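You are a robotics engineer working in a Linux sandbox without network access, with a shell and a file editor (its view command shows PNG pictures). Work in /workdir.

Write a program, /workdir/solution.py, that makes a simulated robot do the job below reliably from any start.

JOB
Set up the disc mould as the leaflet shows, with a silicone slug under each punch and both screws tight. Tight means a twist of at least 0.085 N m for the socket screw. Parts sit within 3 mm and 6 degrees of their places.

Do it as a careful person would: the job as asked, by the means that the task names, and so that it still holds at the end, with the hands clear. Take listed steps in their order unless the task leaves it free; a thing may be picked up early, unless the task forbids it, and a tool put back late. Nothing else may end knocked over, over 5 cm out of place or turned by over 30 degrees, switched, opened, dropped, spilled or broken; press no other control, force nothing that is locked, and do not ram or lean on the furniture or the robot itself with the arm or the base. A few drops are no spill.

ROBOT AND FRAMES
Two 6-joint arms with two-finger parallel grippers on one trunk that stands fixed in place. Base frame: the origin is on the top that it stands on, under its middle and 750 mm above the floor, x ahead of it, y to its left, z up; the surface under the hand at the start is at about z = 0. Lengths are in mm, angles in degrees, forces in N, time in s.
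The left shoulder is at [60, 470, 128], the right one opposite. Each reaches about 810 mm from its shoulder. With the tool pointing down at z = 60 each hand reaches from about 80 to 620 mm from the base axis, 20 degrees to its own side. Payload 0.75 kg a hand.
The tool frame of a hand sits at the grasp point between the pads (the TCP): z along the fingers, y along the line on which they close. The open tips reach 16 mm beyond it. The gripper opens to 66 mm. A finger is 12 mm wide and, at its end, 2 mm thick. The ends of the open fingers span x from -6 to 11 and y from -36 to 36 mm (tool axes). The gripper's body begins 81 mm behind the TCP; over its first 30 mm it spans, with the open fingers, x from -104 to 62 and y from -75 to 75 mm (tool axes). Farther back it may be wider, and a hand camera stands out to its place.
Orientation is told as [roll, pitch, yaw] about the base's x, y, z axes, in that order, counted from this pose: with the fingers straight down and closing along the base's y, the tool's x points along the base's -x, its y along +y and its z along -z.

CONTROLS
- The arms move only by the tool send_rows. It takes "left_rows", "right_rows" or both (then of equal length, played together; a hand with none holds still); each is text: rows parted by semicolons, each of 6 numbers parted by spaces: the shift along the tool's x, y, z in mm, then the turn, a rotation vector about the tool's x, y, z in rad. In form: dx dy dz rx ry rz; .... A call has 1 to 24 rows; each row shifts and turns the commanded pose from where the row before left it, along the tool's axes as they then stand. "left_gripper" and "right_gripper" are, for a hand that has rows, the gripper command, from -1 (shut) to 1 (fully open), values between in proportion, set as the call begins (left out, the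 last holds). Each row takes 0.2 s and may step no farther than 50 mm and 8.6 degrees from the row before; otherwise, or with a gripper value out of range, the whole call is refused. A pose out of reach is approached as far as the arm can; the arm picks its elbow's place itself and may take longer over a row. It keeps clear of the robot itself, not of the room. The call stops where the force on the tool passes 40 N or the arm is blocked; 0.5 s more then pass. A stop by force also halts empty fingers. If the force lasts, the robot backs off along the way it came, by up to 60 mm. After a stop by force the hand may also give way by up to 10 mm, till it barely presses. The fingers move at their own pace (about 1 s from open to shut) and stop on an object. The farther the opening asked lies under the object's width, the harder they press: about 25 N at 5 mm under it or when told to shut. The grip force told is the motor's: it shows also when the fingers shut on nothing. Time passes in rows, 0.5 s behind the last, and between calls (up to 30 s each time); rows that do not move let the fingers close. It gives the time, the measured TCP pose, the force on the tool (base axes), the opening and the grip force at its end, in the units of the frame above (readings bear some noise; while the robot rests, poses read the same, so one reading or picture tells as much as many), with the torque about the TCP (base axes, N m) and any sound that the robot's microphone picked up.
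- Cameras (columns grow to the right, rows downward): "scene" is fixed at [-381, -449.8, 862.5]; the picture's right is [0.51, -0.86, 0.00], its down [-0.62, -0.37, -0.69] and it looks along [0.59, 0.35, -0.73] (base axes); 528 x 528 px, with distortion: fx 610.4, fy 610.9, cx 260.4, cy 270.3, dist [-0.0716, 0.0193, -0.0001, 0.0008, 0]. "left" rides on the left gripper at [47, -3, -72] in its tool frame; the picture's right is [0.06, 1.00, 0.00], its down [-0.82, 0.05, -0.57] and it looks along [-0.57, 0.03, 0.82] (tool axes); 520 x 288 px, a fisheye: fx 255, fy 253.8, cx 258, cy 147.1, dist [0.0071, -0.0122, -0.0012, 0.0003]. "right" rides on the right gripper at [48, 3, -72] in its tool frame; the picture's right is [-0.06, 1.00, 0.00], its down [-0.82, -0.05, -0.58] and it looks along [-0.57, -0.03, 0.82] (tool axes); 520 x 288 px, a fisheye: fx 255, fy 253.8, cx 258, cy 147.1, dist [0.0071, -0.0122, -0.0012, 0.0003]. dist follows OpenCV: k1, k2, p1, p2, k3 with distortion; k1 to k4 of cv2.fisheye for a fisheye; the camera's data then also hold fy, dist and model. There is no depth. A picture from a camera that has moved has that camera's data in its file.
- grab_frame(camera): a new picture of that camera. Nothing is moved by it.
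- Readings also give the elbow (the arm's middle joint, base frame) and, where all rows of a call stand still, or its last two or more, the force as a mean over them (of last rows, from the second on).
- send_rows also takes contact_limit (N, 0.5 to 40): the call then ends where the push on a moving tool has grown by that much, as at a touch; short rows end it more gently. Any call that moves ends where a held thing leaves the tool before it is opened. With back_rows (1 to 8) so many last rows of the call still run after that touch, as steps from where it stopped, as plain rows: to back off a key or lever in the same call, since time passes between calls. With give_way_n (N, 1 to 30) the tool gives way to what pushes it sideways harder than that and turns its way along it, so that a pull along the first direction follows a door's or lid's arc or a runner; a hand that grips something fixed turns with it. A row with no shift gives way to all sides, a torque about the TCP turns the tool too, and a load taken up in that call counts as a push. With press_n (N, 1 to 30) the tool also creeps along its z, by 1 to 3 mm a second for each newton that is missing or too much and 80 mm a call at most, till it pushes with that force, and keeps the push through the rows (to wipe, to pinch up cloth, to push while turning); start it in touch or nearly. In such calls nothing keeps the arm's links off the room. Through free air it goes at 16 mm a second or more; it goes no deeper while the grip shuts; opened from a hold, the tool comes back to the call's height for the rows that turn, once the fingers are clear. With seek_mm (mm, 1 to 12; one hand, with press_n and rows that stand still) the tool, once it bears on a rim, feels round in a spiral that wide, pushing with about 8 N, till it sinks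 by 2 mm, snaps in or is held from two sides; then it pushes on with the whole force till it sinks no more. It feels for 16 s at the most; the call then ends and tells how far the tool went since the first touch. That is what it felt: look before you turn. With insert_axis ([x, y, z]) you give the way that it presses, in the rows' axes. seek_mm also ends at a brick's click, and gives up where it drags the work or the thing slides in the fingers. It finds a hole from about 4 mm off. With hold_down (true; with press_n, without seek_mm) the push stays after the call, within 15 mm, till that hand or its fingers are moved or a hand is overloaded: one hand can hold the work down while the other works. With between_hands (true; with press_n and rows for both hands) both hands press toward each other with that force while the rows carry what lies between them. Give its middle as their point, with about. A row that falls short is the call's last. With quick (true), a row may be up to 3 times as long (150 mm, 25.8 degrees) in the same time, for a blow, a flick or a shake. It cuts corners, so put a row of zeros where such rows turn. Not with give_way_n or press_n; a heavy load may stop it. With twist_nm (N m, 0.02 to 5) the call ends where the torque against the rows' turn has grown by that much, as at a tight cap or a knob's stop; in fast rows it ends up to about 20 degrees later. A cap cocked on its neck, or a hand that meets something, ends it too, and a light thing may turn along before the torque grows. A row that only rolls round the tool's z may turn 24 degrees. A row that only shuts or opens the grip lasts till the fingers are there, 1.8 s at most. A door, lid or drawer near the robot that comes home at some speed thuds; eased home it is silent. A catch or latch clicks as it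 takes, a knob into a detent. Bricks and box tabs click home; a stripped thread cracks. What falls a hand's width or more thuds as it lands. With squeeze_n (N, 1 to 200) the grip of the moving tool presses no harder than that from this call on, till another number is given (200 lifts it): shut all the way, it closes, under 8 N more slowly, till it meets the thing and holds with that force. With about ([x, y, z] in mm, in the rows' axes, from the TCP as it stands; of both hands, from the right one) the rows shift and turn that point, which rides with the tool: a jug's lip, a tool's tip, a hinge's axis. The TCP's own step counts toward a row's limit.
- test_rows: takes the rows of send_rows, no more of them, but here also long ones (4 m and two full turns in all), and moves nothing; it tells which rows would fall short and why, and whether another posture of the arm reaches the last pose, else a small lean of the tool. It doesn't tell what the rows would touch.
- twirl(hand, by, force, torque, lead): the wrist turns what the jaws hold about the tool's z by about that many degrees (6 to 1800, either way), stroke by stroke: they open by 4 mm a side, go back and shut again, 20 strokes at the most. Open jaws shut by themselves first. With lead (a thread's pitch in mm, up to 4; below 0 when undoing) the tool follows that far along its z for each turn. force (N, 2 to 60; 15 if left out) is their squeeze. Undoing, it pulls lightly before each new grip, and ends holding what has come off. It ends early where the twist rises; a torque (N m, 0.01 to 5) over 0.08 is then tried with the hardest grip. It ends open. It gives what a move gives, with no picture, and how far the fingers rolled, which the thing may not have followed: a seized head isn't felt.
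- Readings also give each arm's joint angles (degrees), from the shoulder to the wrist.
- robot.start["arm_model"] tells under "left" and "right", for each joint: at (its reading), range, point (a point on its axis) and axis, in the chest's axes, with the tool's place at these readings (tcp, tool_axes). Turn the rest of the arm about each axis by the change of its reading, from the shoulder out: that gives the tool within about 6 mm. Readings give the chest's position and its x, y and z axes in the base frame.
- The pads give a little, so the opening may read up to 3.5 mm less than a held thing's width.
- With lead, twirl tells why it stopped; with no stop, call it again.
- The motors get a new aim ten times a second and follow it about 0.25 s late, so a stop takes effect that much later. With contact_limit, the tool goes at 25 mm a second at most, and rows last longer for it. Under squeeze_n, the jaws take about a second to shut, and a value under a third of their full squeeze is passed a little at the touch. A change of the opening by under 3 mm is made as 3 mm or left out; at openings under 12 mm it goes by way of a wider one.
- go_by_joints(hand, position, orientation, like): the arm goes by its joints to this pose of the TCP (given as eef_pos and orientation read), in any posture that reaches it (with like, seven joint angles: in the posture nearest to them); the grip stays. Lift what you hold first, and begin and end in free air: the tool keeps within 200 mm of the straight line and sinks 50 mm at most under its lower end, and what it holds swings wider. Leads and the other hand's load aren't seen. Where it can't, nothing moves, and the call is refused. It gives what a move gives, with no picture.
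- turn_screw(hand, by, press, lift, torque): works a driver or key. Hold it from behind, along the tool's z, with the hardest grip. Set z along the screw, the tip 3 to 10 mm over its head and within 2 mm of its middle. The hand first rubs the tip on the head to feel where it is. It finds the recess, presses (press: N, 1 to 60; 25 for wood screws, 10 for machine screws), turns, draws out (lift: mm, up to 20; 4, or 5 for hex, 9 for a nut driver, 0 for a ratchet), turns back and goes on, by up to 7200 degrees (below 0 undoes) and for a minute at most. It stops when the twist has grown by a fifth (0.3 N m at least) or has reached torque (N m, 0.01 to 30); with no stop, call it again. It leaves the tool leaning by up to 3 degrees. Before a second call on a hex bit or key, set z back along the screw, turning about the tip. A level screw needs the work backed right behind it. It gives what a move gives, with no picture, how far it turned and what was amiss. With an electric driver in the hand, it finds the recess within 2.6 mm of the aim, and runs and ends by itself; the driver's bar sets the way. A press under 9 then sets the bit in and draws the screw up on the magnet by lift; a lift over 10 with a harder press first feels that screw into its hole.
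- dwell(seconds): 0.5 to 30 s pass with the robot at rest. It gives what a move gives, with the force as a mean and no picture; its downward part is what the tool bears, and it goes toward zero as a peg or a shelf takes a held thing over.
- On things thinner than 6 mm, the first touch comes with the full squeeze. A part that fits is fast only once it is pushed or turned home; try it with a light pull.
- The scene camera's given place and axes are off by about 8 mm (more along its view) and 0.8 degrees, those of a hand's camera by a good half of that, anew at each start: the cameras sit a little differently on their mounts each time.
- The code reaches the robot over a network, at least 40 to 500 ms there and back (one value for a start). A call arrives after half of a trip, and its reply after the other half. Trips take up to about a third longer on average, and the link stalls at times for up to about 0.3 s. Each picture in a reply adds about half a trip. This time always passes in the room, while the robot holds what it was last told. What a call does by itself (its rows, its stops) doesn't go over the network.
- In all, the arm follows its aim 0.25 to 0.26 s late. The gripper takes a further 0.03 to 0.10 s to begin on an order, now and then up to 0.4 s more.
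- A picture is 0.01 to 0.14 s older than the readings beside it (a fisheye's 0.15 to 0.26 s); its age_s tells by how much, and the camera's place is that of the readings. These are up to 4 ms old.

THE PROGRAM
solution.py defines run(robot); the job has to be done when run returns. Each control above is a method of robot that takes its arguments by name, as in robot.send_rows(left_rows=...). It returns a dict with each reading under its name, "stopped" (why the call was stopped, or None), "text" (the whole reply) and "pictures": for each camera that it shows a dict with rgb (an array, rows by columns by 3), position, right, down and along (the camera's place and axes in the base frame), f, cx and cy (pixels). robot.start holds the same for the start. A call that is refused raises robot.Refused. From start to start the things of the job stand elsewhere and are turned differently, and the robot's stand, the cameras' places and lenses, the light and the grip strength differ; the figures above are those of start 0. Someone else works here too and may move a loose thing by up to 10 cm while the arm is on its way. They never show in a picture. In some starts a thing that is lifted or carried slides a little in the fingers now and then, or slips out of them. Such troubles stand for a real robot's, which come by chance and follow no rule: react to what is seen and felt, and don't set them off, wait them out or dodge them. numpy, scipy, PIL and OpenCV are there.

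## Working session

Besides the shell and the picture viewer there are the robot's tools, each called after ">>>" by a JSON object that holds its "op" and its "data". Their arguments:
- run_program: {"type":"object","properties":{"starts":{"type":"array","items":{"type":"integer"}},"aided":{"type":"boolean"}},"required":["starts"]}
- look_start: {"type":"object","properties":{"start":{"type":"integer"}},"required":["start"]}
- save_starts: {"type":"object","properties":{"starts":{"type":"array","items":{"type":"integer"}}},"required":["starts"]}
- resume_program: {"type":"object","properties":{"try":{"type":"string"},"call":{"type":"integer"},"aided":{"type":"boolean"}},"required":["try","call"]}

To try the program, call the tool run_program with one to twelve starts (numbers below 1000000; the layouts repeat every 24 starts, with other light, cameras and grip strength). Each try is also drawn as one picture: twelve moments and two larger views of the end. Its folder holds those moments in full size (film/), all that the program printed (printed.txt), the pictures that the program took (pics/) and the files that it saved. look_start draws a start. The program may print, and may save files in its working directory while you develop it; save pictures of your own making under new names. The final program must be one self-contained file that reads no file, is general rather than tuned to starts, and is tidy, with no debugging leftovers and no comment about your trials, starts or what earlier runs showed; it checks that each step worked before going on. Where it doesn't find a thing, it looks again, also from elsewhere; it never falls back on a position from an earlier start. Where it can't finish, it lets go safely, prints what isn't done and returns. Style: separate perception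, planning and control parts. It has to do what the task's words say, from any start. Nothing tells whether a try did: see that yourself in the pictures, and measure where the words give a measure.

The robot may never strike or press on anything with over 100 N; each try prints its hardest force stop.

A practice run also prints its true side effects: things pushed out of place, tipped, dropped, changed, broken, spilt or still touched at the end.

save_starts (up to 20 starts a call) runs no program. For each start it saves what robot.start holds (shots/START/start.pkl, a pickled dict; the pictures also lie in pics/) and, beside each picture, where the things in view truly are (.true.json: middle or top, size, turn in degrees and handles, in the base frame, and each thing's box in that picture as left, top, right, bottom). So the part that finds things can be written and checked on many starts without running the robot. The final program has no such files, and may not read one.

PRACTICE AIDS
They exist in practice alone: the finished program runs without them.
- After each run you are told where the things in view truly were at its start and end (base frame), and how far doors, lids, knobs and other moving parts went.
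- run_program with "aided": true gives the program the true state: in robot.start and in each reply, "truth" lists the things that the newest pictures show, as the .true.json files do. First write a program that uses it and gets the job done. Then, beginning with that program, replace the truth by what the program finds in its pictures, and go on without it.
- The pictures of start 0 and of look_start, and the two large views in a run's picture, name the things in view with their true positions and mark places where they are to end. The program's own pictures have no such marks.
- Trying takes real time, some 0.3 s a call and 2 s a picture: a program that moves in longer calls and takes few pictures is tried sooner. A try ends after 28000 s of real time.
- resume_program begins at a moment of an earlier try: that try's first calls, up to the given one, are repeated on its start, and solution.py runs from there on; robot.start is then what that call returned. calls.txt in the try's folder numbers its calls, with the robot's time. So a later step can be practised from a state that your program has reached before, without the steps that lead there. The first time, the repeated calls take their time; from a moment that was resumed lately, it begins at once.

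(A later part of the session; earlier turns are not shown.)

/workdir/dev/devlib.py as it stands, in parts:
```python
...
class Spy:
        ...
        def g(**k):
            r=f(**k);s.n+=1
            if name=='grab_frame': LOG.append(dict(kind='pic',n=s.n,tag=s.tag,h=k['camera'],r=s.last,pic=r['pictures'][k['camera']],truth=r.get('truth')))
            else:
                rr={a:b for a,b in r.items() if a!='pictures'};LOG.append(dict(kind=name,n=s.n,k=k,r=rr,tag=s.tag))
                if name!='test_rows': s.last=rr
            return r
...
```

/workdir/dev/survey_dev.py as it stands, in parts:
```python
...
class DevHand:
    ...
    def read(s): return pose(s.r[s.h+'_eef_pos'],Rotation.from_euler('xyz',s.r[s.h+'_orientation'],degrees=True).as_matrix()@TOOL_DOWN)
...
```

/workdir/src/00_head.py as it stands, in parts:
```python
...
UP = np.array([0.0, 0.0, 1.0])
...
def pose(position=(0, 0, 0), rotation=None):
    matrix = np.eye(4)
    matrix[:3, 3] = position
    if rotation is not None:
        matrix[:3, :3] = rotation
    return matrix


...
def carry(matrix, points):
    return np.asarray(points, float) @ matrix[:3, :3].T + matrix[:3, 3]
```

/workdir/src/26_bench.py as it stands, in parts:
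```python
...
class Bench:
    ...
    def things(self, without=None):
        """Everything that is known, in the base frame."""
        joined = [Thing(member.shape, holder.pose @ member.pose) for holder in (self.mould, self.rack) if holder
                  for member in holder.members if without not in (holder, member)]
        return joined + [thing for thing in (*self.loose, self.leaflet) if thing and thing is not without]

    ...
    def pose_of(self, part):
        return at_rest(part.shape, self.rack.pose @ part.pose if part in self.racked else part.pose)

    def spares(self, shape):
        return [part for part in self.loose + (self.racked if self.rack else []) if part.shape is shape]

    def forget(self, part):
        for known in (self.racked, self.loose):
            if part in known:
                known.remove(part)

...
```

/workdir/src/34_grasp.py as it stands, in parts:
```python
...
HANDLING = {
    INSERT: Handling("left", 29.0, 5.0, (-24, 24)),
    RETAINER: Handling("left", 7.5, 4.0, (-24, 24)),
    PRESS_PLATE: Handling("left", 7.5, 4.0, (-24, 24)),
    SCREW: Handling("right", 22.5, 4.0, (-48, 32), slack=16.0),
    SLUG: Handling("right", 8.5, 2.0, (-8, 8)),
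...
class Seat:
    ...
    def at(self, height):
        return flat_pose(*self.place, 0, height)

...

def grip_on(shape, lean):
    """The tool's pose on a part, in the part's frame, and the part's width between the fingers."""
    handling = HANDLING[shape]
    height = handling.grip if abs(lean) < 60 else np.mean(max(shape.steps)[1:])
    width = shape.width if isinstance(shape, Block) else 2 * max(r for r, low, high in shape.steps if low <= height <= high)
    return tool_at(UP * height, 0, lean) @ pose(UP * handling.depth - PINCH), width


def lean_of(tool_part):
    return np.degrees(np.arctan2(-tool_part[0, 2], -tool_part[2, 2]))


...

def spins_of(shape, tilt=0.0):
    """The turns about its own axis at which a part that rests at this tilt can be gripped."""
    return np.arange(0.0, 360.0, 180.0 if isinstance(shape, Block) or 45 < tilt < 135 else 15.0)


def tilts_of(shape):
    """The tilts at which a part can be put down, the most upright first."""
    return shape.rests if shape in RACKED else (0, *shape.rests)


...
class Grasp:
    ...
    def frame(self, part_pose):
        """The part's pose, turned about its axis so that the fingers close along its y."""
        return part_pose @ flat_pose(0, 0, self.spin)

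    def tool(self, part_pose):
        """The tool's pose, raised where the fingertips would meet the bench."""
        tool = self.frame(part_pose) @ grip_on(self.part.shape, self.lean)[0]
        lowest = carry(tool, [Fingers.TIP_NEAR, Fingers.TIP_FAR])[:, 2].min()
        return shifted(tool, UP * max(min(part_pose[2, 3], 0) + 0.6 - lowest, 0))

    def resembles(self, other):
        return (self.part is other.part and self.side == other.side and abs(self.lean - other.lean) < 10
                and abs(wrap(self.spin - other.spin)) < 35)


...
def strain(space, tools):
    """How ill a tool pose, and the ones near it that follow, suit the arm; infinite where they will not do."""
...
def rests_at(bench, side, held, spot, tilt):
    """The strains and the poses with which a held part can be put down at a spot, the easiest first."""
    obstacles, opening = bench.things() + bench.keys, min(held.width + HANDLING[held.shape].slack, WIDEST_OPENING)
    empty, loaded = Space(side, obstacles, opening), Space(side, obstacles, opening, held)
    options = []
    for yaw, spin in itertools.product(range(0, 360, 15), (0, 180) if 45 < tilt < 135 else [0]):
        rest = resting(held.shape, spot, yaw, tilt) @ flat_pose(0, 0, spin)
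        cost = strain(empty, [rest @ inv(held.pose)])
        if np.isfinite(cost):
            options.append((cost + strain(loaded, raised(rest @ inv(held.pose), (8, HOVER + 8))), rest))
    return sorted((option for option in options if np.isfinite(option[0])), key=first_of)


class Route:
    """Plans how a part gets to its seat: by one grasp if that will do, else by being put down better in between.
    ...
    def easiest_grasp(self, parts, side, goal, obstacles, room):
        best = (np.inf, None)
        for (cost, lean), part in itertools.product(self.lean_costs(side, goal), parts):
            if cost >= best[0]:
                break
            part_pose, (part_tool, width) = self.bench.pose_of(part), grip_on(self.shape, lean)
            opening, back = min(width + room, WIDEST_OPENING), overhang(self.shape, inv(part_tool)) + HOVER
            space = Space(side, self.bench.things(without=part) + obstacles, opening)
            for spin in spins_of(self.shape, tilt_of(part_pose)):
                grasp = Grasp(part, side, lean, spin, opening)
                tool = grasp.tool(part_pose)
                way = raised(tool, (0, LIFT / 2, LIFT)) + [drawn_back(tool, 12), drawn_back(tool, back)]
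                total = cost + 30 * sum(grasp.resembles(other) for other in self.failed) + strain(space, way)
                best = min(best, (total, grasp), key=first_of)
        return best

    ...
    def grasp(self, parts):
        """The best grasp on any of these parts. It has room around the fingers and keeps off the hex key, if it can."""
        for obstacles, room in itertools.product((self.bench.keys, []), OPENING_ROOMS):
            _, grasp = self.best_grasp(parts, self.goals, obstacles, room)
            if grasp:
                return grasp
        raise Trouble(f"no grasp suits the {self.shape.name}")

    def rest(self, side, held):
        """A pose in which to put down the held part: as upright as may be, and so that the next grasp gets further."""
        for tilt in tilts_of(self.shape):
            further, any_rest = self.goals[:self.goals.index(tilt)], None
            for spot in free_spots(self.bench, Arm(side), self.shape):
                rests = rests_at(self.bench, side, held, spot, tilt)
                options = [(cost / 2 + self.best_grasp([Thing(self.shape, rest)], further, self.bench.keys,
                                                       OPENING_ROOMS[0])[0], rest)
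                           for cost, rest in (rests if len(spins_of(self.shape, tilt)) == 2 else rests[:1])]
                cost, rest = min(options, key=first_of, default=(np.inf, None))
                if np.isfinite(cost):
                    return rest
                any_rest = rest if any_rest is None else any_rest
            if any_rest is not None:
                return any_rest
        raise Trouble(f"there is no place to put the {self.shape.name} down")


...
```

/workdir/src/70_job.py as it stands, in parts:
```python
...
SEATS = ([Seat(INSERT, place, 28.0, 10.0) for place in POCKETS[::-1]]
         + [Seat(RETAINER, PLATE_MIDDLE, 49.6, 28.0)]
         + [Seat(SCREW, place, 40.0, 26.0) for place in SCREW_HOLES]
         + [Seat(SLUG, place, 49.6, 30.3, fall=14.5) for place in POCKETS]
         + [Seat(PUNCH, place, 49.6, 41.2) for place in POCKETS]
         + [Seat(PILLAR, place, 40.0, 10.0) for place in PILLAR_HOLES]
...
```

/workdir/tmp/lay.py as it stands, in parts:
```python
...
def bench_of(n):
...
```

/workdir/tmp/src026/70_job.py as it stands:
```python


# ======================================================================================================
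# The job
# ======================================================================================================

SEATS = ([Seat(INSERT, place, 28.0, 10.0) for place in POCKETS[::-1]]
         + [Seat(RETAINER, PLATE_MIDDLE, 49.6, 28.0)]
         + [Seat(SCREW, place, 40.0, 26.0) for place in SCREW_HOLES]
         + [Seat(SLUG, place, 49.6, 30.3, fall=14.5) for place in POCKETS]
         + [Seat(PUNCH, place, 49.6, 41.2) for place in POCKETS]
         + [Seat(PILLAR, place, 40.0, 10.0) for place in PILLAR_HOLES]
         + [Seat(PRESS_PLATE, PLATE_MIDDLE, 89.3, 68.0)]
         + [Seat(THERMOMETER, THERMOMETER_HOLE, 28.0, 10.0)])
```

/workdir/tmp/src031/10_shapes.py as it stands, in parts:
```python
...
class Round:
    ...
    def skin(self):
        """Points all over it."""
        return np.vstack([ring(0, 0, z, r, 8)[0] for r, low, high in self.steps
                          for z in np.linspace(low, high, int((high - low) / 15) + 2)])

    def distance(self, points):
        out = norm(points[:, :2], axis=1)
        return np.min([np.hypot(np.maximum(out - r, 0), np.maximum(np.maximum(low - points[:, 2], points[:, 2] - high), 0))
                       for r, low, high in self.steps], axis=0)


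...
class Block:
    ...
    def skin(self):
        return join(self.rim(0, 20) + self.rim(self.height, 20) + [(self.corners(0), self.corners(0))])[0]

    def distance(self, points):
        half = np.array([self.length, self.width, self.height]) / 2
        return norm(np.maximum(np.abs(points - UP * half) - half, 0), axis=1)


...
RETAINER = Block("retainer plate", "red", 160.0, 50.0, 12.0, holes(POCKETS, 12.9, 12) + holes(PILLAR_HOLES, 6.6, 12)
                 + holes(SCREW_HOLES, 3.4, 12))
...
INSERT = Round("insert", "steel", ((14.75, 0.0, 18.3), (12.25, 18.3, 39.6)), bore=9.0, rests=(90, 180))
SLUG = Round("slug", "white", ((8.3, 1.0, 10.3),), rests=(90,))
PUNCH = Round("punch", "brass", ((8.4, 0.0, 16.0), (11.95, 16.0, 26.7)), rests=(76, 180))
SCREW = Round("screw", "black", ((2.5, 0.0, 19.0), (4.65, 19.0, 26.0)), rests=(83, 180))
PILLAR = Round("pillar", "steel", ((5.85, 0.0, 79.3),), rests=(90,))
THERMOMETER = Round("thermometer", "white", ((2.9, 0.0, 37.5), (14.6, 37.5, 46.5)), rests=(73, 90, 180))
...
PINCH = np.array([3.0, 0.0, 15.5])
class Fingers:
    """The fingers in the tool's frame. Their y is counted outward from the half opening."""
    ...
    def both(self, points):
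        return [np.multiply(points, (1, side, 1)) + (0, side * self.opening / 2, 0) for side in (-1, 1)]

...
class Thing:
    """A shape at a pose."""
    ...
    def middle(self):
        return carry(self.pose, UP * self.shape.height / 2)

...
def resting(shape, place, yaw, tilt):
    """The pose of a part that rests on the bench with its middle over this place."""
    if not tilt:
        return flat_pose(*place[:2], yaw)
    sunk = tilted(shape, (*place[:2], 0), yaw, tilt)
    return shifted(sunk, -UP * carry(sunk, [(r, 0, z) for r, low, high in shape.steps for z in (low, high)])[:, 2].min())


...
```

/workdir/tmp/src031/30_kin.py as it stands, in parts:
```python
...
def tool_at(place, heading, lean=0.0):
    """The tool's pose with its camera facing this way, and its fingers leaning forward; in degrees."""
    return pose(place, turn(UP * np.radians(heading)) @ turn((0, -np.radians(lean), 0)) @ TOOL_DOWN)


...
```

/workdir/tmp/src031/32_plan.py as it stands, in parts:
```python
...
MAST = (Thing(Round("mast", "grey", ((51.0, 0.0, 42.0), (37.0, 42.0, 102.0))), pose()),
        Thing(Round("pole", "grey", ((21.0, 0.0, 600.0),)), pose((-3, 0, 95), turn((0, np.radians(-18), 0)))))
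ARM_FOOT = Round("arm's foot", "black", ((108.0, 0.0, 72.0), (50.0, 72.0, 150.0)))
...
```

```bash
cd /workdir && cat > tmp/p3.py <<'E'
# where can a fallen part not be grasped at all?
exec(open('/workdir/tmp/lay.py').read())
rng=np.random.default_rng(int(sys.argv[1]))
for si in map(int,sys.argv[2:]):
  seat=SEATS[si];shape=seat.shape
  for n in range(1,13):
    b=bench_of(n)
    for s in SEATS[:si]:
        if b.spares(s.shape): b.forget(b.spares(s.shape)[0])
        b.mould.members.append(Thing(s.shape,s.at(s.home)))
    home=b.pose_of(b.spares(shape)[0])[:3,3];b.forget(b.spares(shape)[0]);R=Route(b,seat)
    for trial in range(8):
        while True:
            p=home+(b.mould.place-home)*rng.uniform(0,.6)+rng.normal(0,35,3);t=Thing(shape,resting(shape,p,rng.uniform(0,360),shape.rests[0]))
            sk=carry(t.pose,shape.skin());near=sorted((o.shape.distance(carry(inv(o.pose),sk)).min(),o.shape.name) for o in b.things()+list(MAST)+[Thing(ARM_FOOT,pose((60,y,0))) for y in(-470,470)])
            if near[0][0]>3: break
        try: g=R.grasp([t]);o='ok'
        except Trouble: o='NO'
        print(o,shape.name,n,p[:2].round(),[(round(d),m) for d,m in near[:2]],flush=True)
E
pkill -f p2.py; (nohup python tmp/p3.py 1 4 12 10 7 15 1 > tmp/o2.txt 2>&1 &)
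```

```text
(no output)
```

>>> {"op": "run_program", "data": {"starts": [17,18,19,20,21,22,23,0,1,2], "aided": true}}

```text
start 17: the program ran to its end; ended at 191 s after 93 calls; force stops 0; side effects: dm insert2 is still touched; picture: runs/032_start17/film.png
truly, at the start (base frame, mm): mould bolster middle [179.0, -46.0, 14.0], turned -68.0 degrees; cavity insert middle [77.0, 105.0, 20.0], turned -96.0 degrees; silicone slug middle [180.0, -187.0, 6.0], turned -82.0 degrees; brass punch middle [72.0, -250.0, 14.0], turned -91.0 degrees; cavity insert middle [18.0, 143.0, 20.0], turned -76.0 degrees; silicone slug middle [115.0, -242.0, 6.0], turned -63.0 degrees; brass punch middle [138.0, -182.0, 14.0], turned -74.0 degrees; cavity insert middle [12.0, 262.0, 20.0], turned -111.0 degrees; silicone slug middle [109.0, -301.0, 6.0], turned -113.0 degrees; brass punch middle [155.0, -287.0, 14.0], turned -88.0 degrees; retainer plate middle [168.0, 206.0, 6.0], turned -109.0 degrees; press plate middle [276.0, 190.0, 6.0], turned -92.0 degrees; guide pillar middle [285.0, -285.0, 44.0], turned -96.0 degrees; guide pillar middle [280.0, -334.0, 44.0], turned -96.0 degrees; stem thermometer middle [273.0, -392.0, 28.0], turned -96.0 degrees; socket screw middle [294.0, -195.0, 26.0], turned -96.0 degrees
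truly, at the end (base frame, mm): mould bolster middle [179.0, -46.0, 14.0], turned -68.0 degrees; cavity insert middle [77.0, 105.0, 20.0], turned -96.0 degrees; silicone slug middle [180.0, -187.0, 6.0], turned -82.0 degrees; brass punch middle [72.0, -250.0, 14.0], turned -91.0 degrees; cavity insert middle [89.0, 188.0, 20.0], turned -42.0 degrees; silicone slug middle [115.0, -242.0, 6.0], turned -63.0 degrees; brass punch middle [138.0, -182.0, 14.0], turned -74.0 degrees; cavity insert middle [12.0, 263.0, 63.0], turned -112.0 degrees; silicone slug middle [109.0, -301.0, 6.0], turned -113.0 degrees; brass punch middle [155.0, -287.0, 14.0], turned -88.0 degrees; retainer plate middle [168.0, 206.0, 6.0], turned -109.0 degrees; press plate middle [276.0, 190.0, 6.0], turned -92.0 degrees; guide pillar middle [285.0, -285.0, 44.0], turned -96.0 degrees; guide pillar middle [280.0, -334.0, 44.0], turned -96.0 degrees; stem thermometer middle [273.0, -392.0, 28.0], turned -96.0 degrees; socket screw middle [294.0, -195.0, 26.0], turned -96.0 degrees
CRASH 1 set in the insert at (24.0, 0.0)

start 18: the program ran to its end; ended at 163 s after 93 calls; force stops 0; side effects: dm insert0 is still touched; picture: runs/032_start18/film.png
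truly, at the start (base frame, mm): mould bolster middle [164.0, 2.0, 14.0], turned -77.0 degrees; cavity insert middle [53.0, 135.0, 20.0], turned -109.0 degrees; silicone slug middle [137.0, -148.0, 6.0], turned -93.0 degrees; brass punch middle [78.0, -52.0, 14.0], turned -99.0 degrees; cavity insert middle [0.0, 231.0, 20.0], turned -119.0 degrees; silicone slug middle [137.0, -195.0, 6.0], turned -120.0 degrees; brass punch middle [43.0, -216.0, 14.0], turned -94.0 degrees; cavity insert middle [-57.0, 239.0, 20.0], turned -94.0 degrees; silicone slug middle [180.0, -324.0, 6.0], turned -98.0 degrees; brass punch middle [79.0, -314.0, 14.0], turned -93.0 degrees; retainer plate middle [80.0, 268.0, 6.0], turned -95.0 degrees; press plate middle [211.0, 266.0, 6.0], turned -106.0 degrees; guide pillar middle [243.0, -263.0, 44.0], turned -92.0 degrees; guide pillar middle [241.0, -313.0, 44.0], turned -92.0 degrees; stem thermometer middle [240.0, -371.0, 28.0], turned -92.0 degrees; socket screw middle [246.0, -173.0, 26.0], turned -92.0 degrees
truly, at the end (base frame, mm): mould bolster middle [164.0, 2.0, 14.0], turned -77.0 degrees; cavity insert middle [54.0, 135.0, 61.0], turned -109.0 degrees; silicone slug middle [137.0, -148.0, 6.0], turned -93.0 degrees; brass punch middle [78.0, -52.0, 14.0], turned -99.0 degrees; cavity insert middle [0.0, 231.0, 20.0], turned -119.0 degrees; silicone slug middle [137.0, -195.0, 6.0], turned -120.0 degrees; brass punch middle [43.0, -216.0, 14.0], turned -94.0 degrees; cavity insert middle [-57.0, 239.0, 20.0], turned -94.0 degrees; silicone slug middle [180.0, -324.0, 6.0], turned -98.0 degrees; brass punch middle [79.0, -314.0, 14.0], turned -93.0 degrees; retainer plate middle [80.0, 268.0, 6.0], turned -95.0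 degrees; press plate middle [211.0, 266.0, 6.0], turned -106.0 degrees; guide pillar middle [243.0, -263.0, 44.0], turned -92.0 degrees; guide pillar middle [241.0, -313.0, 44.0], turned -92.0 degrees; stem thermometer middle [240.0, -371.0, 28.0], turned -92.0 degrees; socket screw middle [244.0, -215.0, 26.0], turned -92.0 degrees
CRASH 1 set in the insert at (24.0, 0.0)

start 19: the program ran to its end; ended at 182 s after 93 calls; force stops 0; side effects: dm insert1 is still touched; picture: runs/032_start19/film.png
truly, at the start (base frame, mm): mould bolster middle [161.0, -43.0, 14.0], turned -74.0 degrees; cavity insert middle [-3.0, 111.0, 20.0], turned -126.0 degrees; silicone slug middle [271.0, -154.0, 6.0], turned -58.0 degrees; brass punch middle [136.0, -179.0, 14.0], turned -110.0 degrees; cavity insert middle [64.0, 136.0, 20.0], turned -81.0 degrees; silicone slug middle [186.0, -173.0, 6.0], turned -92.0 degrees; brass punch middle [74.0, -285.0, 14.0], turned -57.0 degrees; cavity insert middle [71.0, 256.0, 20.0], turned -117.0 degrees; silicone slug middle [152.0, -359.0, 6.0], turned -108.0 degrees; brass punch middle [77.0, -342.0, 14.0], turned -74.0 degrees; retainer plate middle [160.0, 186.0, 6.0], turned -72.0 degrees; press plate middle [349.0, 59.0, 6.0], turned -90.0 degrees; guide pillar middle [285.0, -323.0, 44.0], turned -78.0 degrees; guide pillar middle [295.0, -372.0, 44.0], turned -78.0 degrees; stem thermometer middle [307.0, -429.0, 28.0], turned -78.0 degrees; socket screw middle [267.0, -235.0, 26.0], turned -78.0 degrees
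truly, at the end (base frame, mm): mould bolster middle [161.0, -43.0, 14.0], turned -74.0 degrees; cavity insert middle [-3.0, 111.0, 20.0], turned -126.0 degrees; silicone slug middle [271.0, -154.0, 6.0], turned -58.0 degrees; brass punch middle [136.0, -179.0, 14.0], turned -110.0 degrees; cavity insert middle [64.0, 138.0, 60.0], turned -81.0 degrees; silicone slug middle [186.0, -173.0, 6.0], turned -92.0 degrees; brass punch middle [74.0, -285.0, 14.0], turned -57.0 degrees; cavity insert middle [71.0, 256.0, 20.0], turned -117.0 degrees; silicone slug middle [152.0, -359.0, 6.0], turned -108.0 degrees; brass punch middle [77.0, -342.0, 14.0], turned -74.0 degrees; retainer plate middle [160.0, 186.0, 6.0], turned -72.0 degrees; press plate middle [349.0, 59.0, 6.0], turned -90.0 degrees; guide pillar middle [285.0, -323.0, 44.0], turned -78.0 degrees; guide pillar middle [295.0, -372.0, 44.0], turned -78.0 degrees; stem thermometer middle [307.0, -429.0, 28.0], turned -78.0 degrees; socket screw middle [267.0, -235.0, 26.0], turned -78.0 degrees
CRASH 1 set in the insert at (24.0, 0.0)

start 20: the program ran to its end; ended at 170 s after 93 calls; force stops 0; side effects: dm insert1 is still touched; picture: runs/032_start20/film.png
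truly, at the start (base frame, mm): mould bolster middle [191.0, -20.0, 14.0], turned -66.0 degrees; cavity insert middle [27.0, 81.0, 20.0], turned -69.0 degrees; silicone slug middle [149.0, -156.0, 6.0], turned -124.0 degrees; brass punch middle [119.0, -217.0, 14.0], turned -94.0 degrees; cavity insert middle [-2.0, 184.0, 20.0], turned -114.0 degrees; silicone slug middle [169.0, -264.0, 6.0], turned -96.0 degrees; brass punch middle [45.0, -286.0, 14.0], turned -78.0 degrees; cavity insert middle [-21.0, 240.0, 20.0], turned -87.0 degrees; silicone slug middle [173.0, -360.0, 6.0], turned -59.0 degrees; retainer plate middle [131.0, 230.0, 6.0], turned -86.0 degrees; press plate middle [280.0, 207.0, 6.0], turned -80.0 degrees; guide pillar middle [281.0, -308.0, 44.0], turned -102.0 degrees; guide pillar middle [271.0, -356.0, 44.0], turned -102.0 degrees; stem thermometer middle [259.0, -413.0, 28.0], turned -102.0 degrees; socket screw middle [300.0, -220.0, 26.0], turned -102.0 degrees; socket screw middle [292.0, -261.0, 26.0], turned -102.0 degrees
truly, at the end (base frame, mm): mould bolster middle [191.0, -20.0, 14.0], turned -66.0 degrees; cavity insert middle [27.0, 81.0, 20.0], turned -69.0 degrees; silicone slug middle [149.0, -156.0, 6.0], turned -124.0 degrees; brass punch middle [119.0, -217.0, 14.0], turned -94.0 degrees; cavity insert middle [-2.0, 185.0, 62.0], turned -114.0 degrees; silicone slug middle [169.0, -264.0, 6.0], turned -96.0 degrees; brass punch middle [45.0, -286.0, 14.0], turned -78.0 degrees; cavity insert middle [-21.0, 240.0, 20.0], turned -87.0 degrees; silicone slug middle [173.0, -360.0, 6.0], turned -59.0 degrees; brass punch middle [90.0, -263.0, 14.0], turned -97.0 degrees; retainer plate middle [131.0, 230.0, 6.0],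 turned -86.0 degrees; press plate middle [280.0, 207.0, 6.0], turned -80.0 degrees; guide pillar middle [281.0, -308.0, 44.0], turned -102.0 degrees; guide pillar middle [271.0, -356.0, 44.0], turned -102.0 degrees; stem thermometer middle [259.0, -413.0, 28.0], turned -102.0 degrees; socket screw middle [300.0, -220.0, 26.0], turned -102.0 degrees
CRASH 1 set in the insert at (24.0, 0.0)

start 21: the program ran to its end; ended at 168 s after 93 calls; force stops 0; side effects: dm insert1 is still touched; picture: runs/032_start21/film.png
truly, at the start (base frame, mm): mould bolster middle [165.0, 15.0, 14.0], turned -63.0 degrees; cavity insert middle [53.0, 69.0, 20.0], turned -68.0 degrees; silicone slug middle [330.0, -107.0, 6.0], turned -63.0 degrees; brass punch middle [29.0, -80.0, 14.0], turned -53.0 degrees; cavity insert middle [40.0, 211.0, 20.0], turned -66.0 degrees; silicone slug middle [161.0, -269.0, 6.0], turned -105.0 degrees; brass punch middle [35.0, -182.0, 14.0], turned -65.0 degrees; cavity insert middle [-7.0, 318.0, 20.0], turned -53.0 degrees; silicone slug middle [183.0, -158.0, 6.0], turned -58.0 degrees; brass punch middle [94.0, -175.0, 14.0], turned -114.0 degrees; retainer plate middle [152.0, 227.0, 6.0], turned -85.0 degrees; press plate middle [256.0, 264.0, 6.0], turned -80.0 degrees; guide pillar middle [295.0, -255.0, 44.0], turned -104.0 degrees; guide pillar middle [282.0, -304.0, 44.0], turned -104.0 degrees; stem thermometer middle [268.0, -360.0, 28.0], turned -104.0 degrees; socket screw middle [317.0, -168.0, 26.0], turned -104.0 degrees
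truly, at the end (base frame, mm): mould bolster middle [165.0, 15.0, 14.0], turned -63.0 degrees; cavity insert middle [53.0, 69.0, 20.0], turned -68.0 degrees; silicone slug middle [330.0, -107.0, 6.0], turned -63.0 degrees; brass punch middle [29.0, -80.0, 14.0], turned -53.0 degrees; cavity insert middle [40.0, 210.0, 62.0], turned -66.0 degrees; silicone slug middle [161.0, -269.0, 6.0], turned -105.0 degrees; brass punch middle [35.0, -182.0, 14.0], turned -65.0 degrees; cavity insert middle [-7.0, 318.0, 20.0], turned -53.0 degrees; silicone slug middle [183.0, -158.0, 6.0], turned -58.0 degrees; brass punch middle [94.0, -175.0, 14.0], turned -114.0 degrees; retainer plate middle [152.0, 227.0, 6.0], turned -85.0 degrees; press plate middle [256.0, 264.0, 6.0], turned -80.0 degrees; guide pillar middle [295.0, -255.0, 44.0], turned -104.0 degrees; guide pillar middle [282.0, -304.0, 44.0], turned -104.0 degrees; stem thermometer middle [268.0, -360.0, 28.0], turned -104.0 degrees; socket screw middle [317.0, -168.0, 26.0], turned -104.0 degrees
CRASH 1 set in the insert at (24.0, 0.0)

start 22: the program ran to its end; ended at 194 s after 95 calls; force stops 0; side effects: dm insert1 is still touched; picture: runs/032_start22/film.png
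truly, at the start (base frame, mm): mould bolster middle [155.0, -55.0, 14.0], turned -115.0 degrees; cavity insert middle [80.0, 103.0, 20.0], turned -56.0 degrees; silicone slug middle [247.0, -195.0, 6.0], turned -78.0 degrees; brass punch middle [47.0, -137.0, 14.0], turned -117.0 degrees; cavity insert middle [9.0, 187.0, 20.0], turned -114.0 degrees; silicone slug middle [251.0, -295.0, 6.0], turned -52.0 degrees; brass punch middle [146.0, -249.0, 14.0], turned -111.0 degrees; cavity insert middle [14.0, 277.0, 20.0], turned -119.0 degrees; silicone slug middle [195.0, -382.0, 6.0], turned -83.0 degrees; brass punch middle [146.0, -347.0, 14.0], turned -58.0 degrees; retainer plate middle [150.0, 147.0, 6.0], turned -93.0 degrees; press plate middle [315.0, 110.0, 6.0], turned -81.0 degrees; guide pillar middle [320.0, -290.0, 44.0], turned -85.0 degrees; guide pillar middle [325.0, -340.0, 44.0], turned -85.0 degrees; stem thermometer middle [331.0, -398.0, 28.0], turned -85.0 degrees; socket screw middle [312.0, -201.0, 26.0], turned -85.0 degrees
truly, at the end (base frame, mm): mould bolster middle [155.0, -55.0, 14.0], turned -115.0 degrees; cavity insert middle [80.0, 103.0, 20.0], turned -56.0 degrees; silicone slug middle [247.0, -195.0, 6.0], turned -78.0 degrees; brass punch middle [47.0, -137.0, 14.0], turned -117.0 degrees; cavity insert middle [10.0, 188.0, 61.0], turned -115.0 degrees; silicone slug middle [251.0, -295.0, 6.0], turned -52.0 degrees; brass punch middle [146.0, -249.0, 14.0], turned -111.0 degrees; cavity insert middle [14.0, 277.0, 20.0], turned -119.0 degrees; silicone slug middle [195.0, -382.0, 6.0], turned -83.0 degrees; brass punch middle [146.0, -347.0, 14.0], turned -58.0 degrees; retainer plate middle [150.0, 147.0, 6.0],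 turned -93.0 degrees; press plate middle [315.0, 110.0, 6.0], turned -81.0 degrees; guide pillar middle [320.0, -290.0, 44.0], turned -85.0 degrees; guide pillar middle [325.0, -340.0, 44.0], turned -85.0 degrees; stem thermometer middle [331.0, -398.0, 28.0], turned -85.0 degrees; socket screw middle [312.0, -201.0, 26.0], turned -85.0 degrees
CRASH 1 set in the insert at (24.0, 0.0)

start 23: the program ran to its end; ended at 178 s after 95 calls; force stops 0; side effects: dm insert2 is still touched; picture: runs/032_start23/film.png
truly, at the start (base frame, mm): mould bolster middle [208.0, -33.0, 14.0], turned -88.0 degrees; cavity insert middle [18.0, 98.0, 20.0], turned -65.0 degrees; silicone slug middle [159.0, -245.0, 6.0], turned -114.0 degrees; brass punch middle [118.0, -168.0, 14.0], turned -95.0 degrees; cavity insert middle [115.0, 62.0, 20.0], turned -119.0 degrees; silicone slug middle [204.0, -210.0, 6.0], turned -71.0 degrees; brass punch middle [2.0, -283.0, 14.0], turned -109.0 degrees; cavity insert middle [68.0, 301.0, 20.0], turned -85.0 degrees; silicone slug middle [164.0, -367.0, 6.0], turned -69.0 degrees; brass punch middle [141.0, -322.0, 14.0], turned -123.0 degrees; retainer plate middle [162.0, 195.0, 6.0], turned -85.0 degrees; press plate middle [303.0, 137.0, 6.0], turned -90.0 degrees; guide pillar middle [272.0, -294.0, 44.0], turned -83.0 degrees; guide pillar middle [278.0, -344.0, 44.0], turned -83.0 degrees; stem thermometer middle [285.0, -401.0, 28.0], turned -83.0 degrees; socket screw middle [262.0, -205.0, 26.0], turned -83.0 degrees
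truly, at the end (base frame, mm): mould bolster middle [208.0, -33.0, 14.0], turned -88.0 degrees; cavity insert middle [18.0, 98.0, 20.0], turned -65.0 degrees; silicone slug middle [159.0, -245.0, 6.0], turned -114.0 degrees; brass punch middle [118.0, -168.0, 14.0], turned -95.0 degrees; cavity insert middle [115.0, 62.0, 20.0], turned -119.0 degrees; silicone slug middle [204.0, -210.0, 6.0], turned -71.0 degrees; brass punch middle [2.0, -283.0, 14.0], turned -109.0 degrees; cavity insert middle [67.0, 300.0, 63.0], turned -85.0 degrees; silicone slug middle [164.0, -367.0, 6.0], turned -69.0 degrees; brass punch middle [141.0, -322.0, 14.0], turned -123.0 degrees; retainer plate middle [162.0, 195.0, 6.0], turned -85.0 degrees; press plate middle [303.0, 137.0, 6.0], turned -90.0 degrees; guide pillar middle [272.0, -294.0, 44.0], turned -83.0 degrees; guide pillar middle [278.0, -344.0, 44.0], turned -83.0 degrees; stem thermometer middle [285.0, -401.0, 28.0], turned -83.0 degrees; socket screw middle [267.0, -247.0, 26.0], turned -83.0 degrees
CRASH 1 set in the insert at (24.0, 0.0)

start 0: the program ran to its end; ended at 186 s after 91 calls; force stops 0; side effects: dm insert0 is still touched; picture: runs/032_start0/film.png
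truly, at the start (base frame, mm): mould bolster middle [206.0, -31.0, 14.0], turned -53.0 degrees; cavity insert middle [71.0, 120.0, 20.0], turned -108.0 degrees; silicone slug middle [161.0, -240.0, 6.0], turned -119.0 degrees; brass punch middle [105.0, -194.0, 14.0], turned -66.0 degrees; cavity insert middle [74.0, 179.0, 20.0], turned -60.0 degrees; silicone slug middle [193.0, -302.0, 6.0], turned -57.0 degrees; brass punch middle [99.0, -280.0, 14.0], turned -79.0 degrees; silicone slug middle [179.0, -339.0, 6.0], turned -87.0 degrees; brass punch middle [178.0, -400.0, 14.0], turned -81.0 degrees; retainer plate middle [176.0, 216.0, 6.0], turned -89.0 degrees; press plate middle [280.0, 218.0, 6.0], turned -115.0 degrees; guide pillar middle [257.0, -312.0, 44.0], turned -88.0 degrees; guide pillar middle [259.0, -362.0, 44.0], turned -88.0 degrees; stem thermometer middle [262.0, -420.0, 28.0], turned -88.0 degrees; socket screw middle [253.0, -222.0, 26.0], turned -88.0 degrees; socket screw middle [255.0, -264.0, 26.0], turned -88.0 degrees
truly, at the end (base frame, mm): mould bolster middle [206.0, -31.0, 14.0], turned -53.0 degrees; cavity insert middle [71.0, 121.0, 61.0], turned -108.0 degrees; silicone slug middle [161.0, -240.0, 6.0], turned -119.0 degrees; brass punch middle [105.0, -194.0, 14.0], turned -66.0 degrees; cavity insert middle [74.0, 179.0, 20.0], turned -60.0 degrees; silicone slug middle [193.0, -302.0, 6.0], turned -57.0 degrees; brass punch middle [99.0, -280.0, 14.0], turned -79.0 degrees; silicone slug middle [179.0, -339.0, 6.0], turned -87.0 degrees; brass punch middle [178.0, -400.0, 14.0], turned -81.0 degrees; retainer plate middle [176.0, 216.0, 6.0], turned -89.0 degrees; press plate middle [280.0, 218.0, 6.0], turned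 -115.0 degrees; guide pillar middle [257.0, -312.0, 44.0], turned -88.0 degrees; guide pillar middle [259.0, -362.0, 44.0], turned -88.0 degrees; stem thermometer middle [262.0, -420.0, 28.0], turned -88.0 degrees; socket screw middle [253.0, -222.0, 26.0], turned -88.0 degrees; socket screw middle [255.0, -264.0, 26.0], turned -88.0 degrees
CRASH 1 set in the insert at (24.0, 0.0)

start 1: the program ran to its end; ended at 171 s after 94 calls; force stops 0; side effects: dm insert1 is still touched; picture: runs/032_start1/film.png
truly, at the start (base frame, mm): mould bolster middle [148.0, -19.0, 14.0], turned -93.0 degrees; cavity insert middle [8.0, 84.0, 20.0], turned -85.0 degrees; silicone slug middle [157.0, -190.0, 6.0], turned -99.0 degrees; brass punch middle [65.0, -106.0, 14.0], turned -105.0 degrees; cavity insert middle [-27.0, 186.0, 20.0], turned -94.0 degrees; silicone slug middle [218.0, -118.0, 6.0], turned -94.0 degrees; brass punch middle [92.0, -222.0, 14.0], turned -58.0 degrees; cavity insert middle [72.0, 352.0, 20.0], turned -115.0 degrees; silicone slug middle [146.0, -276.0, 6.0], turned -98.0 degrees; brass punch middle [78.0, -315.0, 14.0], turned -102.0 degrees; retainer plate middle [86.0, 232.0, 6.0], turned -106.0 degrees; press plate middle [195.0, 223.0, 6.0], turned -107.0 degrees; guide pillar middle [221.0, -258.0, 44.0], turned -94.0 degrees; guide pillar middle [217.0, -308.0, 44.0], turned -94.0 degrees; stem thermometer middle [213.0, -366.0, 28.0], turned -94.0 degrees; socket screw middle [224.0, -210.0, 26.0], turned -94.0 degrees
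truly, at the end (base frame, mm): mould bolster middle [148.0, -19.0, 14.0], turned -93.0 degrees; cavity insert middle [8.0, 84.0, 20.0], turned -85.0 degrees; silicone slug middle [157.0, -190.0, 6.0], turned -99.0 degrees; brass punch middle [65.0, -106.0, 14.0], turned -105.0 degrees; cavity insert middle [-27.0, 186.0, 62.0], turned -94.0 degrees; silicone slug middle [218.0, -118.0, 6.0], turned -94.0 degrees; brass punch middle [92.0, -222.0, 14.0], turned -58.0 degrees; cavity insert middle [72.0, 352.0, 20.0], turned -115.0 degrees; silicone slug middle [146.0, -276.0, 6.0], turned -98.0 degrees; brass punch middle [78.0, -315.0, 14.0], turned -102.0 degrees; retainer plate middle [86.0, 232.0, 6.0], turned -106.0 degrees; press plate middle [195.0, 223.0, 6.0], turned -107.0 degrees; guide pillar middle [221.0, -258.0, 44.0], turned -94.0 degrees; guide pillar middle [217.0, -308.0, 44.0], turned -94.0 degrees; stem thermometer middle [213.0, -366.0, 28.0], turned -94.0 degrees; pin holder middle [220.0, -268.0, 13.0], turned -94.0 degrees
CRASH 1 set in the insert at (24.0, 0.0)

start 2: the program ran to its end; ended at 204 s after 91 calls; force stops 0; side effects: dm insert1 is still touched; picture: runs/032_start2/film.png
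truly, at the start (base frame, mm): mould bolster middle [136.0, -58.0, 14.0], turned -81.0 degrees; cavity insert middle [29.0, 103.0, 20.0], turned -113.0 degrees; silicone slug middle [322.0, -91.0, 6.0], turned -83.0 degrees; brass punch middle [132.0, -233.0, 14.0], turned -115.0 degrees; cavity insert middle [60.0, 173.0, 20.0], turned -102.0 degrees; silicone slug middle [193.0, -267.0, 6.0], turned -107.0 degrees; brass punch middle [151.0, -295.0, 14.0], turned -96.0 degrees; cavity insert middle [3.0, 203.0, 20.0], turned -97.0 degrees; silicone slug middle [178.0, -344.0, 6.0], turned -75.0 degrees; brass punch middle [104.0, -317.0, 14.0], turned -90.0 degrees; retainer plate middle [156.0, 231.0, 6.0], turned -65.0 degrees; press plate middle [285.0, 152.0, 6.0], turned -86.0 degrees; guide pillar middle [296.0, -321.0, 44.0], turned -77.0 degrees; guide pillar middle [308.0, -370.0, 44.0], turned -77.0 degrees; stem thermometer middle [321.0, -426.0, 28.0], turned -77.0 degrees; socket screw middle [275.0, -234.0, 26.0], turned -77.0 degrees
truly, at the end (base frame, mm): mould bolster middle [136.0, -58.0, 14.0], turned -81.0 degrees; cavity insert middle [29.0, 103.0, 20.0], turned -113.0 degrees; silicone slug middle [322.0, -91.0, 6.0], turned -83.0 degrees; brass punch middle [132.0, -233.0, 14.0], turned -115.0 degrees; cavity insert middle [60.0, 174.0, 62.0], turned -103.0 degrees; silicone slug middle [193.0, -267.0, 6.0], turned -107.0 degrees; brass punch middle [151.0, -295.0, 14.0], turned -96.0 degrees; cavity insert middle [3.0, 203.0, 20.0], turned -97.0 degrees; silicone slug middle [178.0, -344.0, 6.0], turned -75.0 degrees; brass punch middle [104.0, -317.0, 14.0], turned -90.0 degrees; retainer plate middle [156.0, 231.0, 6.0], turned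 -65.0 degrees; press plate middle [285.0, 152.0, 6.0], turned -86.0 degrees; guide pillar middle [296.0, -321.0, 44.0], turned -77.0 degrees; guide pillar middle [308.0, -370.0, 44.0], turned -77.0 degrees; stem thermometer middle [321.0, -426.0, 28.0], turned -77.0 degrees; socket screw middle [275.0, -234.0, 26.0], turned -77.0 degrees
CRASH 1 set in the insert at (24.0, 0.0)
```

```bash
cd /workdir; tail -12 runs/032_start17/notes.txt; grep -c ok tmp/o2.txt; grep NO tmp/o2.txt | head -30
```

```text
                   ~~~~~~~~~~~~~^^^^^^
  File "solution.py", line 2205, in bring_in
    self.see_held(hand.look())
    ~~~~~~~~~~~~~^^^^^^^^^^^^^
  File "solution.py", line 2173, in see_held
    if self.bench.see_held(picture, hand.held) < 0.35 or not hand.grips(hand.held.width):
       ~~~~~~~~~~~~~~~~~~~^^^^^^^^^^^^^^^^^^^^
  File "solution.py", line 1123, in see_held
    note('  held %.2f %.2f' % (fit.score, fit.seen), step_of(inv(pinch) @ inv(guess) @ fit.pose @ pinch) * DEG, 'slid %.2f' % slid.score, step_of(inv(pinch) @ inv(guess) @ slid.pose @ pinch) * DEG, picture.opening, 'ADOPT' * (merit(slid) > fit.score))  #DEV
                                                                                                                                                                                                                       ~~~~~~~~^~~~~~~~~~~~~~~~~~~~~~~~~~~
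TypeError: can't multiply sequence by non-int of type 'numpy.bool'

228
NO screw 1 [ 231. -111.] [(4, 'slug'), (25, 'rack')]
NO screw 1 [ 277. -161.] [(17, 'rack'), (37, 'leaflet')]
NO screw 1 [ 207. -104.] [(4, 'slug'), (17, 'bolster')]
NO screw 1 [ 197. -135.] [(5, 'rack'), (9, 'slug')]
NO screw 1 [ 191. -141.] [(15, 'slug'), (15, 'rack')]
NO screw 2 [ 182. -165.] [(7, 'bolster'), (44, 'retainer plate')]
NO screw 3 [ 224. -138.] [(19, 'bolster'), (22, 'rack')]
NO screw 3 [ 232. -105.] [(12, 'rack'), (25, 'bolster')]
NO screw 3 [ 221. -115.] [(15, 'bolster'), (22, 'rack')]
NO screw 4 [ 257. -132.] [(7, 'bolster'), (46, 'retainer plate')]
NO screw 5 [263. -91.] [(5, 'bolster'), (24, 'retainer plate')]
NO screw 5 [ 286. -121.] [(11, 'rack'), (27, 'bolster')]
NO screw 7 [ 263. -255.] [(13, 'rack'), (16, 'punch')]
NO screw 8 [196. -93.] [(7, 'punch'), (20, 'bolster')]
NO screw 8 [ 148. -132.] [(8, 'slug'), (18, 'punch')]
NO screw 8 [ 264. -176.] [(3, 'rack'), (50, 'screw')]
NO screw 9 [ 355. -159.] [(16, 'leaflet'), (41, 'slug')]
NO screw 9 [ 254. -211.] [(9, 'rack'), (42, 'slug')]
NO screw 11 [ 239. -160.] [(4, 'bolster'), (26, 'retainer plate')]
NO screw 11 [ 251. -133.] [(10, 'bolster'), (19, 'rack')]
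NO screw 11 [ 252. -142.] [(16, 'bolster'), (16, 'rack')]
NO screw 12 [180. -57.] [(4, 'bolster'), (23, 'retainer plate')]
NO screw 12 [250. -42.] [(8, 'rack'), (50, 'screw')]
NO pillar 1 [ 153. -130.] [(5, 'bolster'), (19, 'rack')]
NO pillar 3 [ 231. -150.] [(4, 'rack'), (23, 'bolster')]
NO pillar 3 [ 229. -143.] [(10, 'rack'), (17, 'bolster')]
NO pillar 3 [ 219. -154.] [(11, 'bolster'), (19, 'rack')]
NO pillar 4 [ 341. -243.] [(14, 'rack'), (64, 'pillar')]
NO pillar 11 [ 370. -287.] [(17, 'rack'), (33, 'leaflet')]
NO pillar 11 [ 276. -249.] [(6, 'rack'), (29, 'pillar')]
```

```bash
cd /workdir && pkill -f p3.py
sed -i "s/'ADOPT' \* (merit(slid) > fit.score)/'ADOPT' * int(merit(slid) > fit.score)/" src/26_bench.py
python - <<'E'
p='src/34_grasp.py';s=open(p).read()
a=s.index("def spins_of");b=s.index("def tilts_of")
s=s[:a]+'''def lies(tilt):
    return 45 < tilt < 135


def spins_of(shape, tilt=0.0):
    """The turns about its own axis at which a part that rests at this tilt can be gripped."""
    if lies(tilt):
        return [half + aside for half in (0, 180) for aside in (0, -12, 12, -24, 24)]
    return range(0, 360, 180 if isinstance(shape, Block) else 15)


'''+s[b:]
s=s.replace('''        lowest = carry(tool, [Fingers.TIP_NEAR, Fingers.TIP_FAR])[:, 2].min()
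''','''        lowest = carry(tool, np.vstack(Fingers(self.opening).both([Fingers.TIP_NEAR, Fingers.TIP_FAR])))[:, 2].min()
''')
s=s.replace('''    def resembles(self''','''    def shallowness(self, part_pose):
        """What it costs that the fingertips are kept from reaching far past the part's middle."""
        tool_part = inv(self.tool(part_pose)) @ self.frame(part_pose)
        lost = carry(tool_part @ grip_on(self.part.shape, self.lean)[0], PINCH)[2] - PINCH[2]
        reach = HANDLING[self.part.shape].depth - lost
        return np.inf if reach < 0.8 else 4 * abs(tool_part[1, 3]) + 3 * max(3 - reach, 0)

    def resembles(self''')
s=s.replace('''                total = cost + 30 * sum(grasp.resembles(other) for other in self.failed) + strain(space, way)
''','''                total = (cost + grasp.shallowness(part_pose) + 30 * sum(map(grasp.resembles, self.failed))
                         + strain(space, way))
''')
s=s.replace("(0, 180) if 45 < tilt < 135 else [0]","(0, 180) if lies(tilt) else [0]")
s=s.replace("(rests if len(spins_of(self.shape, tilt)) == 2 else rests[:1])","(rests if lies(tilt) or isinstance(self.shape, Block) else rests[:1])")
open(p,'w').write(s)
E
cat > tmp/t5.py <<'E'
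exec(open('/workdir/tmp/lay.py').read())
for sh,t in((SCREW,83),(PILLAR,90),(SLUG,90),(SLUG,0),(PUNCH,76),(THERMOMETER,73),(INSERT,90),(RETAINER,0)):
    P=resting(sh,(200,-200),0,t);o=[]
    for lean,spin in((-40,0),(-88,0),(-88,12),(-88,24),(48,0)) if t else ((0,0),(24,0),(-24,0)):
        for room in(18,9):
            w=grip_on(sh,lean)[1];g=Grasp(Thing(sh,P),'right',lean,spin,w+room);o.append('%.1f'%g.shallowness(P))
    print(sh.name,t,o)
E
python tmp/t5.py; (timeout 400 python tmp/p3.py 1 4 > tmp/o1.txt & timeout 400 python tmp/p3.py 1 12 10 > tmp/o2.txt; wait); grep -c ok tmp/o1.txt tmp/o2.txt; cat tmp/o1.txt tmp/o2.txt | grep NO
```

```text
screw 83 ['0.0', '0.0', '0.0', '0.0', '0.0', '0.0', '0.0', '0.0', '0.6', '0.6']
pillar 90 ['0.0', '0.0', '0.0', '0.0', '0.0', '0.0', '0.0', '0.0', '0.0', '0.0']
slug 90 ['3.0', '3.0', '3.0', '3.0', '3.0', '3.0', '3.0', '3.0', '3.0', '3.0']
slug 0 ['3.0', '3.0', '3.0', '3.0', '3.0', '3.0']
punch 76 ['0.0', '0.0', '0.0', '0.0', '0.0', '0.0', '0.0', '0.0', '0.0', '0.0']
thermometer 73 ['0.0', '0.0', '0.0', '0.0', '0.0', '0.0', '0.0', '0.0', '0.0', '0.0']
insert 90 ['0.0', '0.0', '0.0', '0.0', '0.0', '0.0', '0.0', '0.0', '0.0', '0.0']
retainer plate 0 ['0.0', '0.0', '0.0', '0.0', '0.0', '0.0']
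tmp/o1.txt:82
tmp/o2.txt:187
NO screw 1 [ 231. -111.] [(4, 'slug'), (25, 'rack')]
NO screw 1 [ 277. -161.] [(17, 'rack'), (37, 'leaflet')]
NO screw 1 [ 207. -104.] [(4, 'slug'), (17, 'bolster')]
NO screw 1 [ 197. -135.] [(5, 'rack'), (9, 'slug')]
NO screw 2 [ 182. -165.] [(7, 'bolster'), (44, 'retainer plate')]
NO screw 4 [ 257. -132.] [(7, 'bolster'), (46, 'retainer plate')]
NO screw 5 [263. -91.] [(5, 'bolster'), (24, 'retainer plate')]
NO screw 7 [ 263. -255.] [(13, 'rack'), (16, 'punch')]
NO screw 8 [196. -93.] [(7, 'punch'), (20, 'bolster')]
NO screw 8 [ 264. -176.] [(3, 'rack'), (50, 'screw')]
NO screw 11 [ 239. -160.] [(4, 'bolster'), (26, 'retainer plate')]
NO screw 11 [ 251. -133.] [(10, 'bolster'), (19, 'rack')]
NO screw 11 [ 252. -142.] [(16, 'bolster'), (16, 'rack')]
NO screw 12 [180. -57.] [(4, 'bolster'), (23, 'retainer plate')]
NO pillar 3 [ 208. -163.] [(6, 'bolster'), (21, 'rack')]
NO pillar 3 [ 210. -131.] [(3, 'bolster'), (24, 'retainer plate')]
NO punch 7 [ 101. -194.] [(5, 'bolster'), (40, 'retainer plate')]
NO punch 8 [163. -91.] [(7, 'bolster'), (41, 'retainer plate')]
NO punch 9 [ 128. -231.] [(5, 'punch'), (45, 'bolster')]
```

```bash
cd /workdir && python - <<'E'
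p='src/34_grasp.py';s=open(p).read()
a=s.index("def grip_on");b=s.index("def lean_of")
s=s[:a]+'''def depth_of(shape, lean):
    return max(HANDLING[shape].depth, 4.0 * (abs(lean) > 20))


def grip_on(shape, lean):
    """The tool's pose on a part, in the part's frame, and the part's width between the fingers."""
    height = HANDLING[shape].grip if abs(lean) < 60 else np.mean(max(shape.steps)[1:])
    if isinstance(shape, Block):
        width = shape.width
    else:
        width = 2 * max(radius for radius, low, high in shape.steps if low <= height <= high)
    return tool_at(UP * height, 0, lean) @ pose(UP * depth_of(shape, lean) - PINCH), width


'''+s[b:]
a=s.index("    def shallowness");b=s.index("    def resembles")
s=s[:a]+'''    def shallowness(self, part_pose):
        """What it costs that the bench keeps the fingertips from closing around the part's middle."""
        nominal = self.frame(part_pose) @ grip_on(self.part.shape, self.lean)[0]
        _, aside, lost = carry(inv(self.tool(part_pose)) @ nominal, PINCH) - PINCH
        return np.inf if lost > depth_of(self.part.shape, self.lean) - 0.5 else 4 * abs(aside) + lost ** 2

'''+s[b:]
open(p,'w').write(s)
E
sed -i 's/((-40,0),(-88,0),(-88,12),(-88,24),(48,0))/((-40,180),(-88,180),(-88,192),(-88,204),(48,0))/' tmp/t5.py; python tmp/t5.py
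```

```text
screw 83 ['4.5', '4.5', '0.0', '0.0', '9.9', '5.0', 'inf', '15.1', '1.4', '1.4']
pillar 90 ['3.5', '3.5', '1.3', '1.3', '19.7', '12.4', 'inf', '27.8', '1.6', '1.6']
slug 90 ['0.0', '0.0', '0.0', '0.0', '2.4', '0.3', 'inf', '9.4', '0.0', '0.0']
slug 0 ['0.0', '0.0', '0.0', '0.0', '0.0', '0.0']
punch 76 ['0.0', '0.0', '0.0', '0.0', '0.0', '0.0', '3.0', '0.0', '0.0', '0.0']
thermometer 73 ['0.0', '0.0', '0.0', '0.0', '0.0', '0.0', '2.9', '0.0', '0.0', '0.0']
insert 90 ['0.0', '0.0', '0.0', '0.0', '0.0', '0.0', '4.0', '0.0', '0.0', '0.0']
retainer plate 0 ['0.0', '0.0', '0.0', '0.0', '0.0', '0.0']
```

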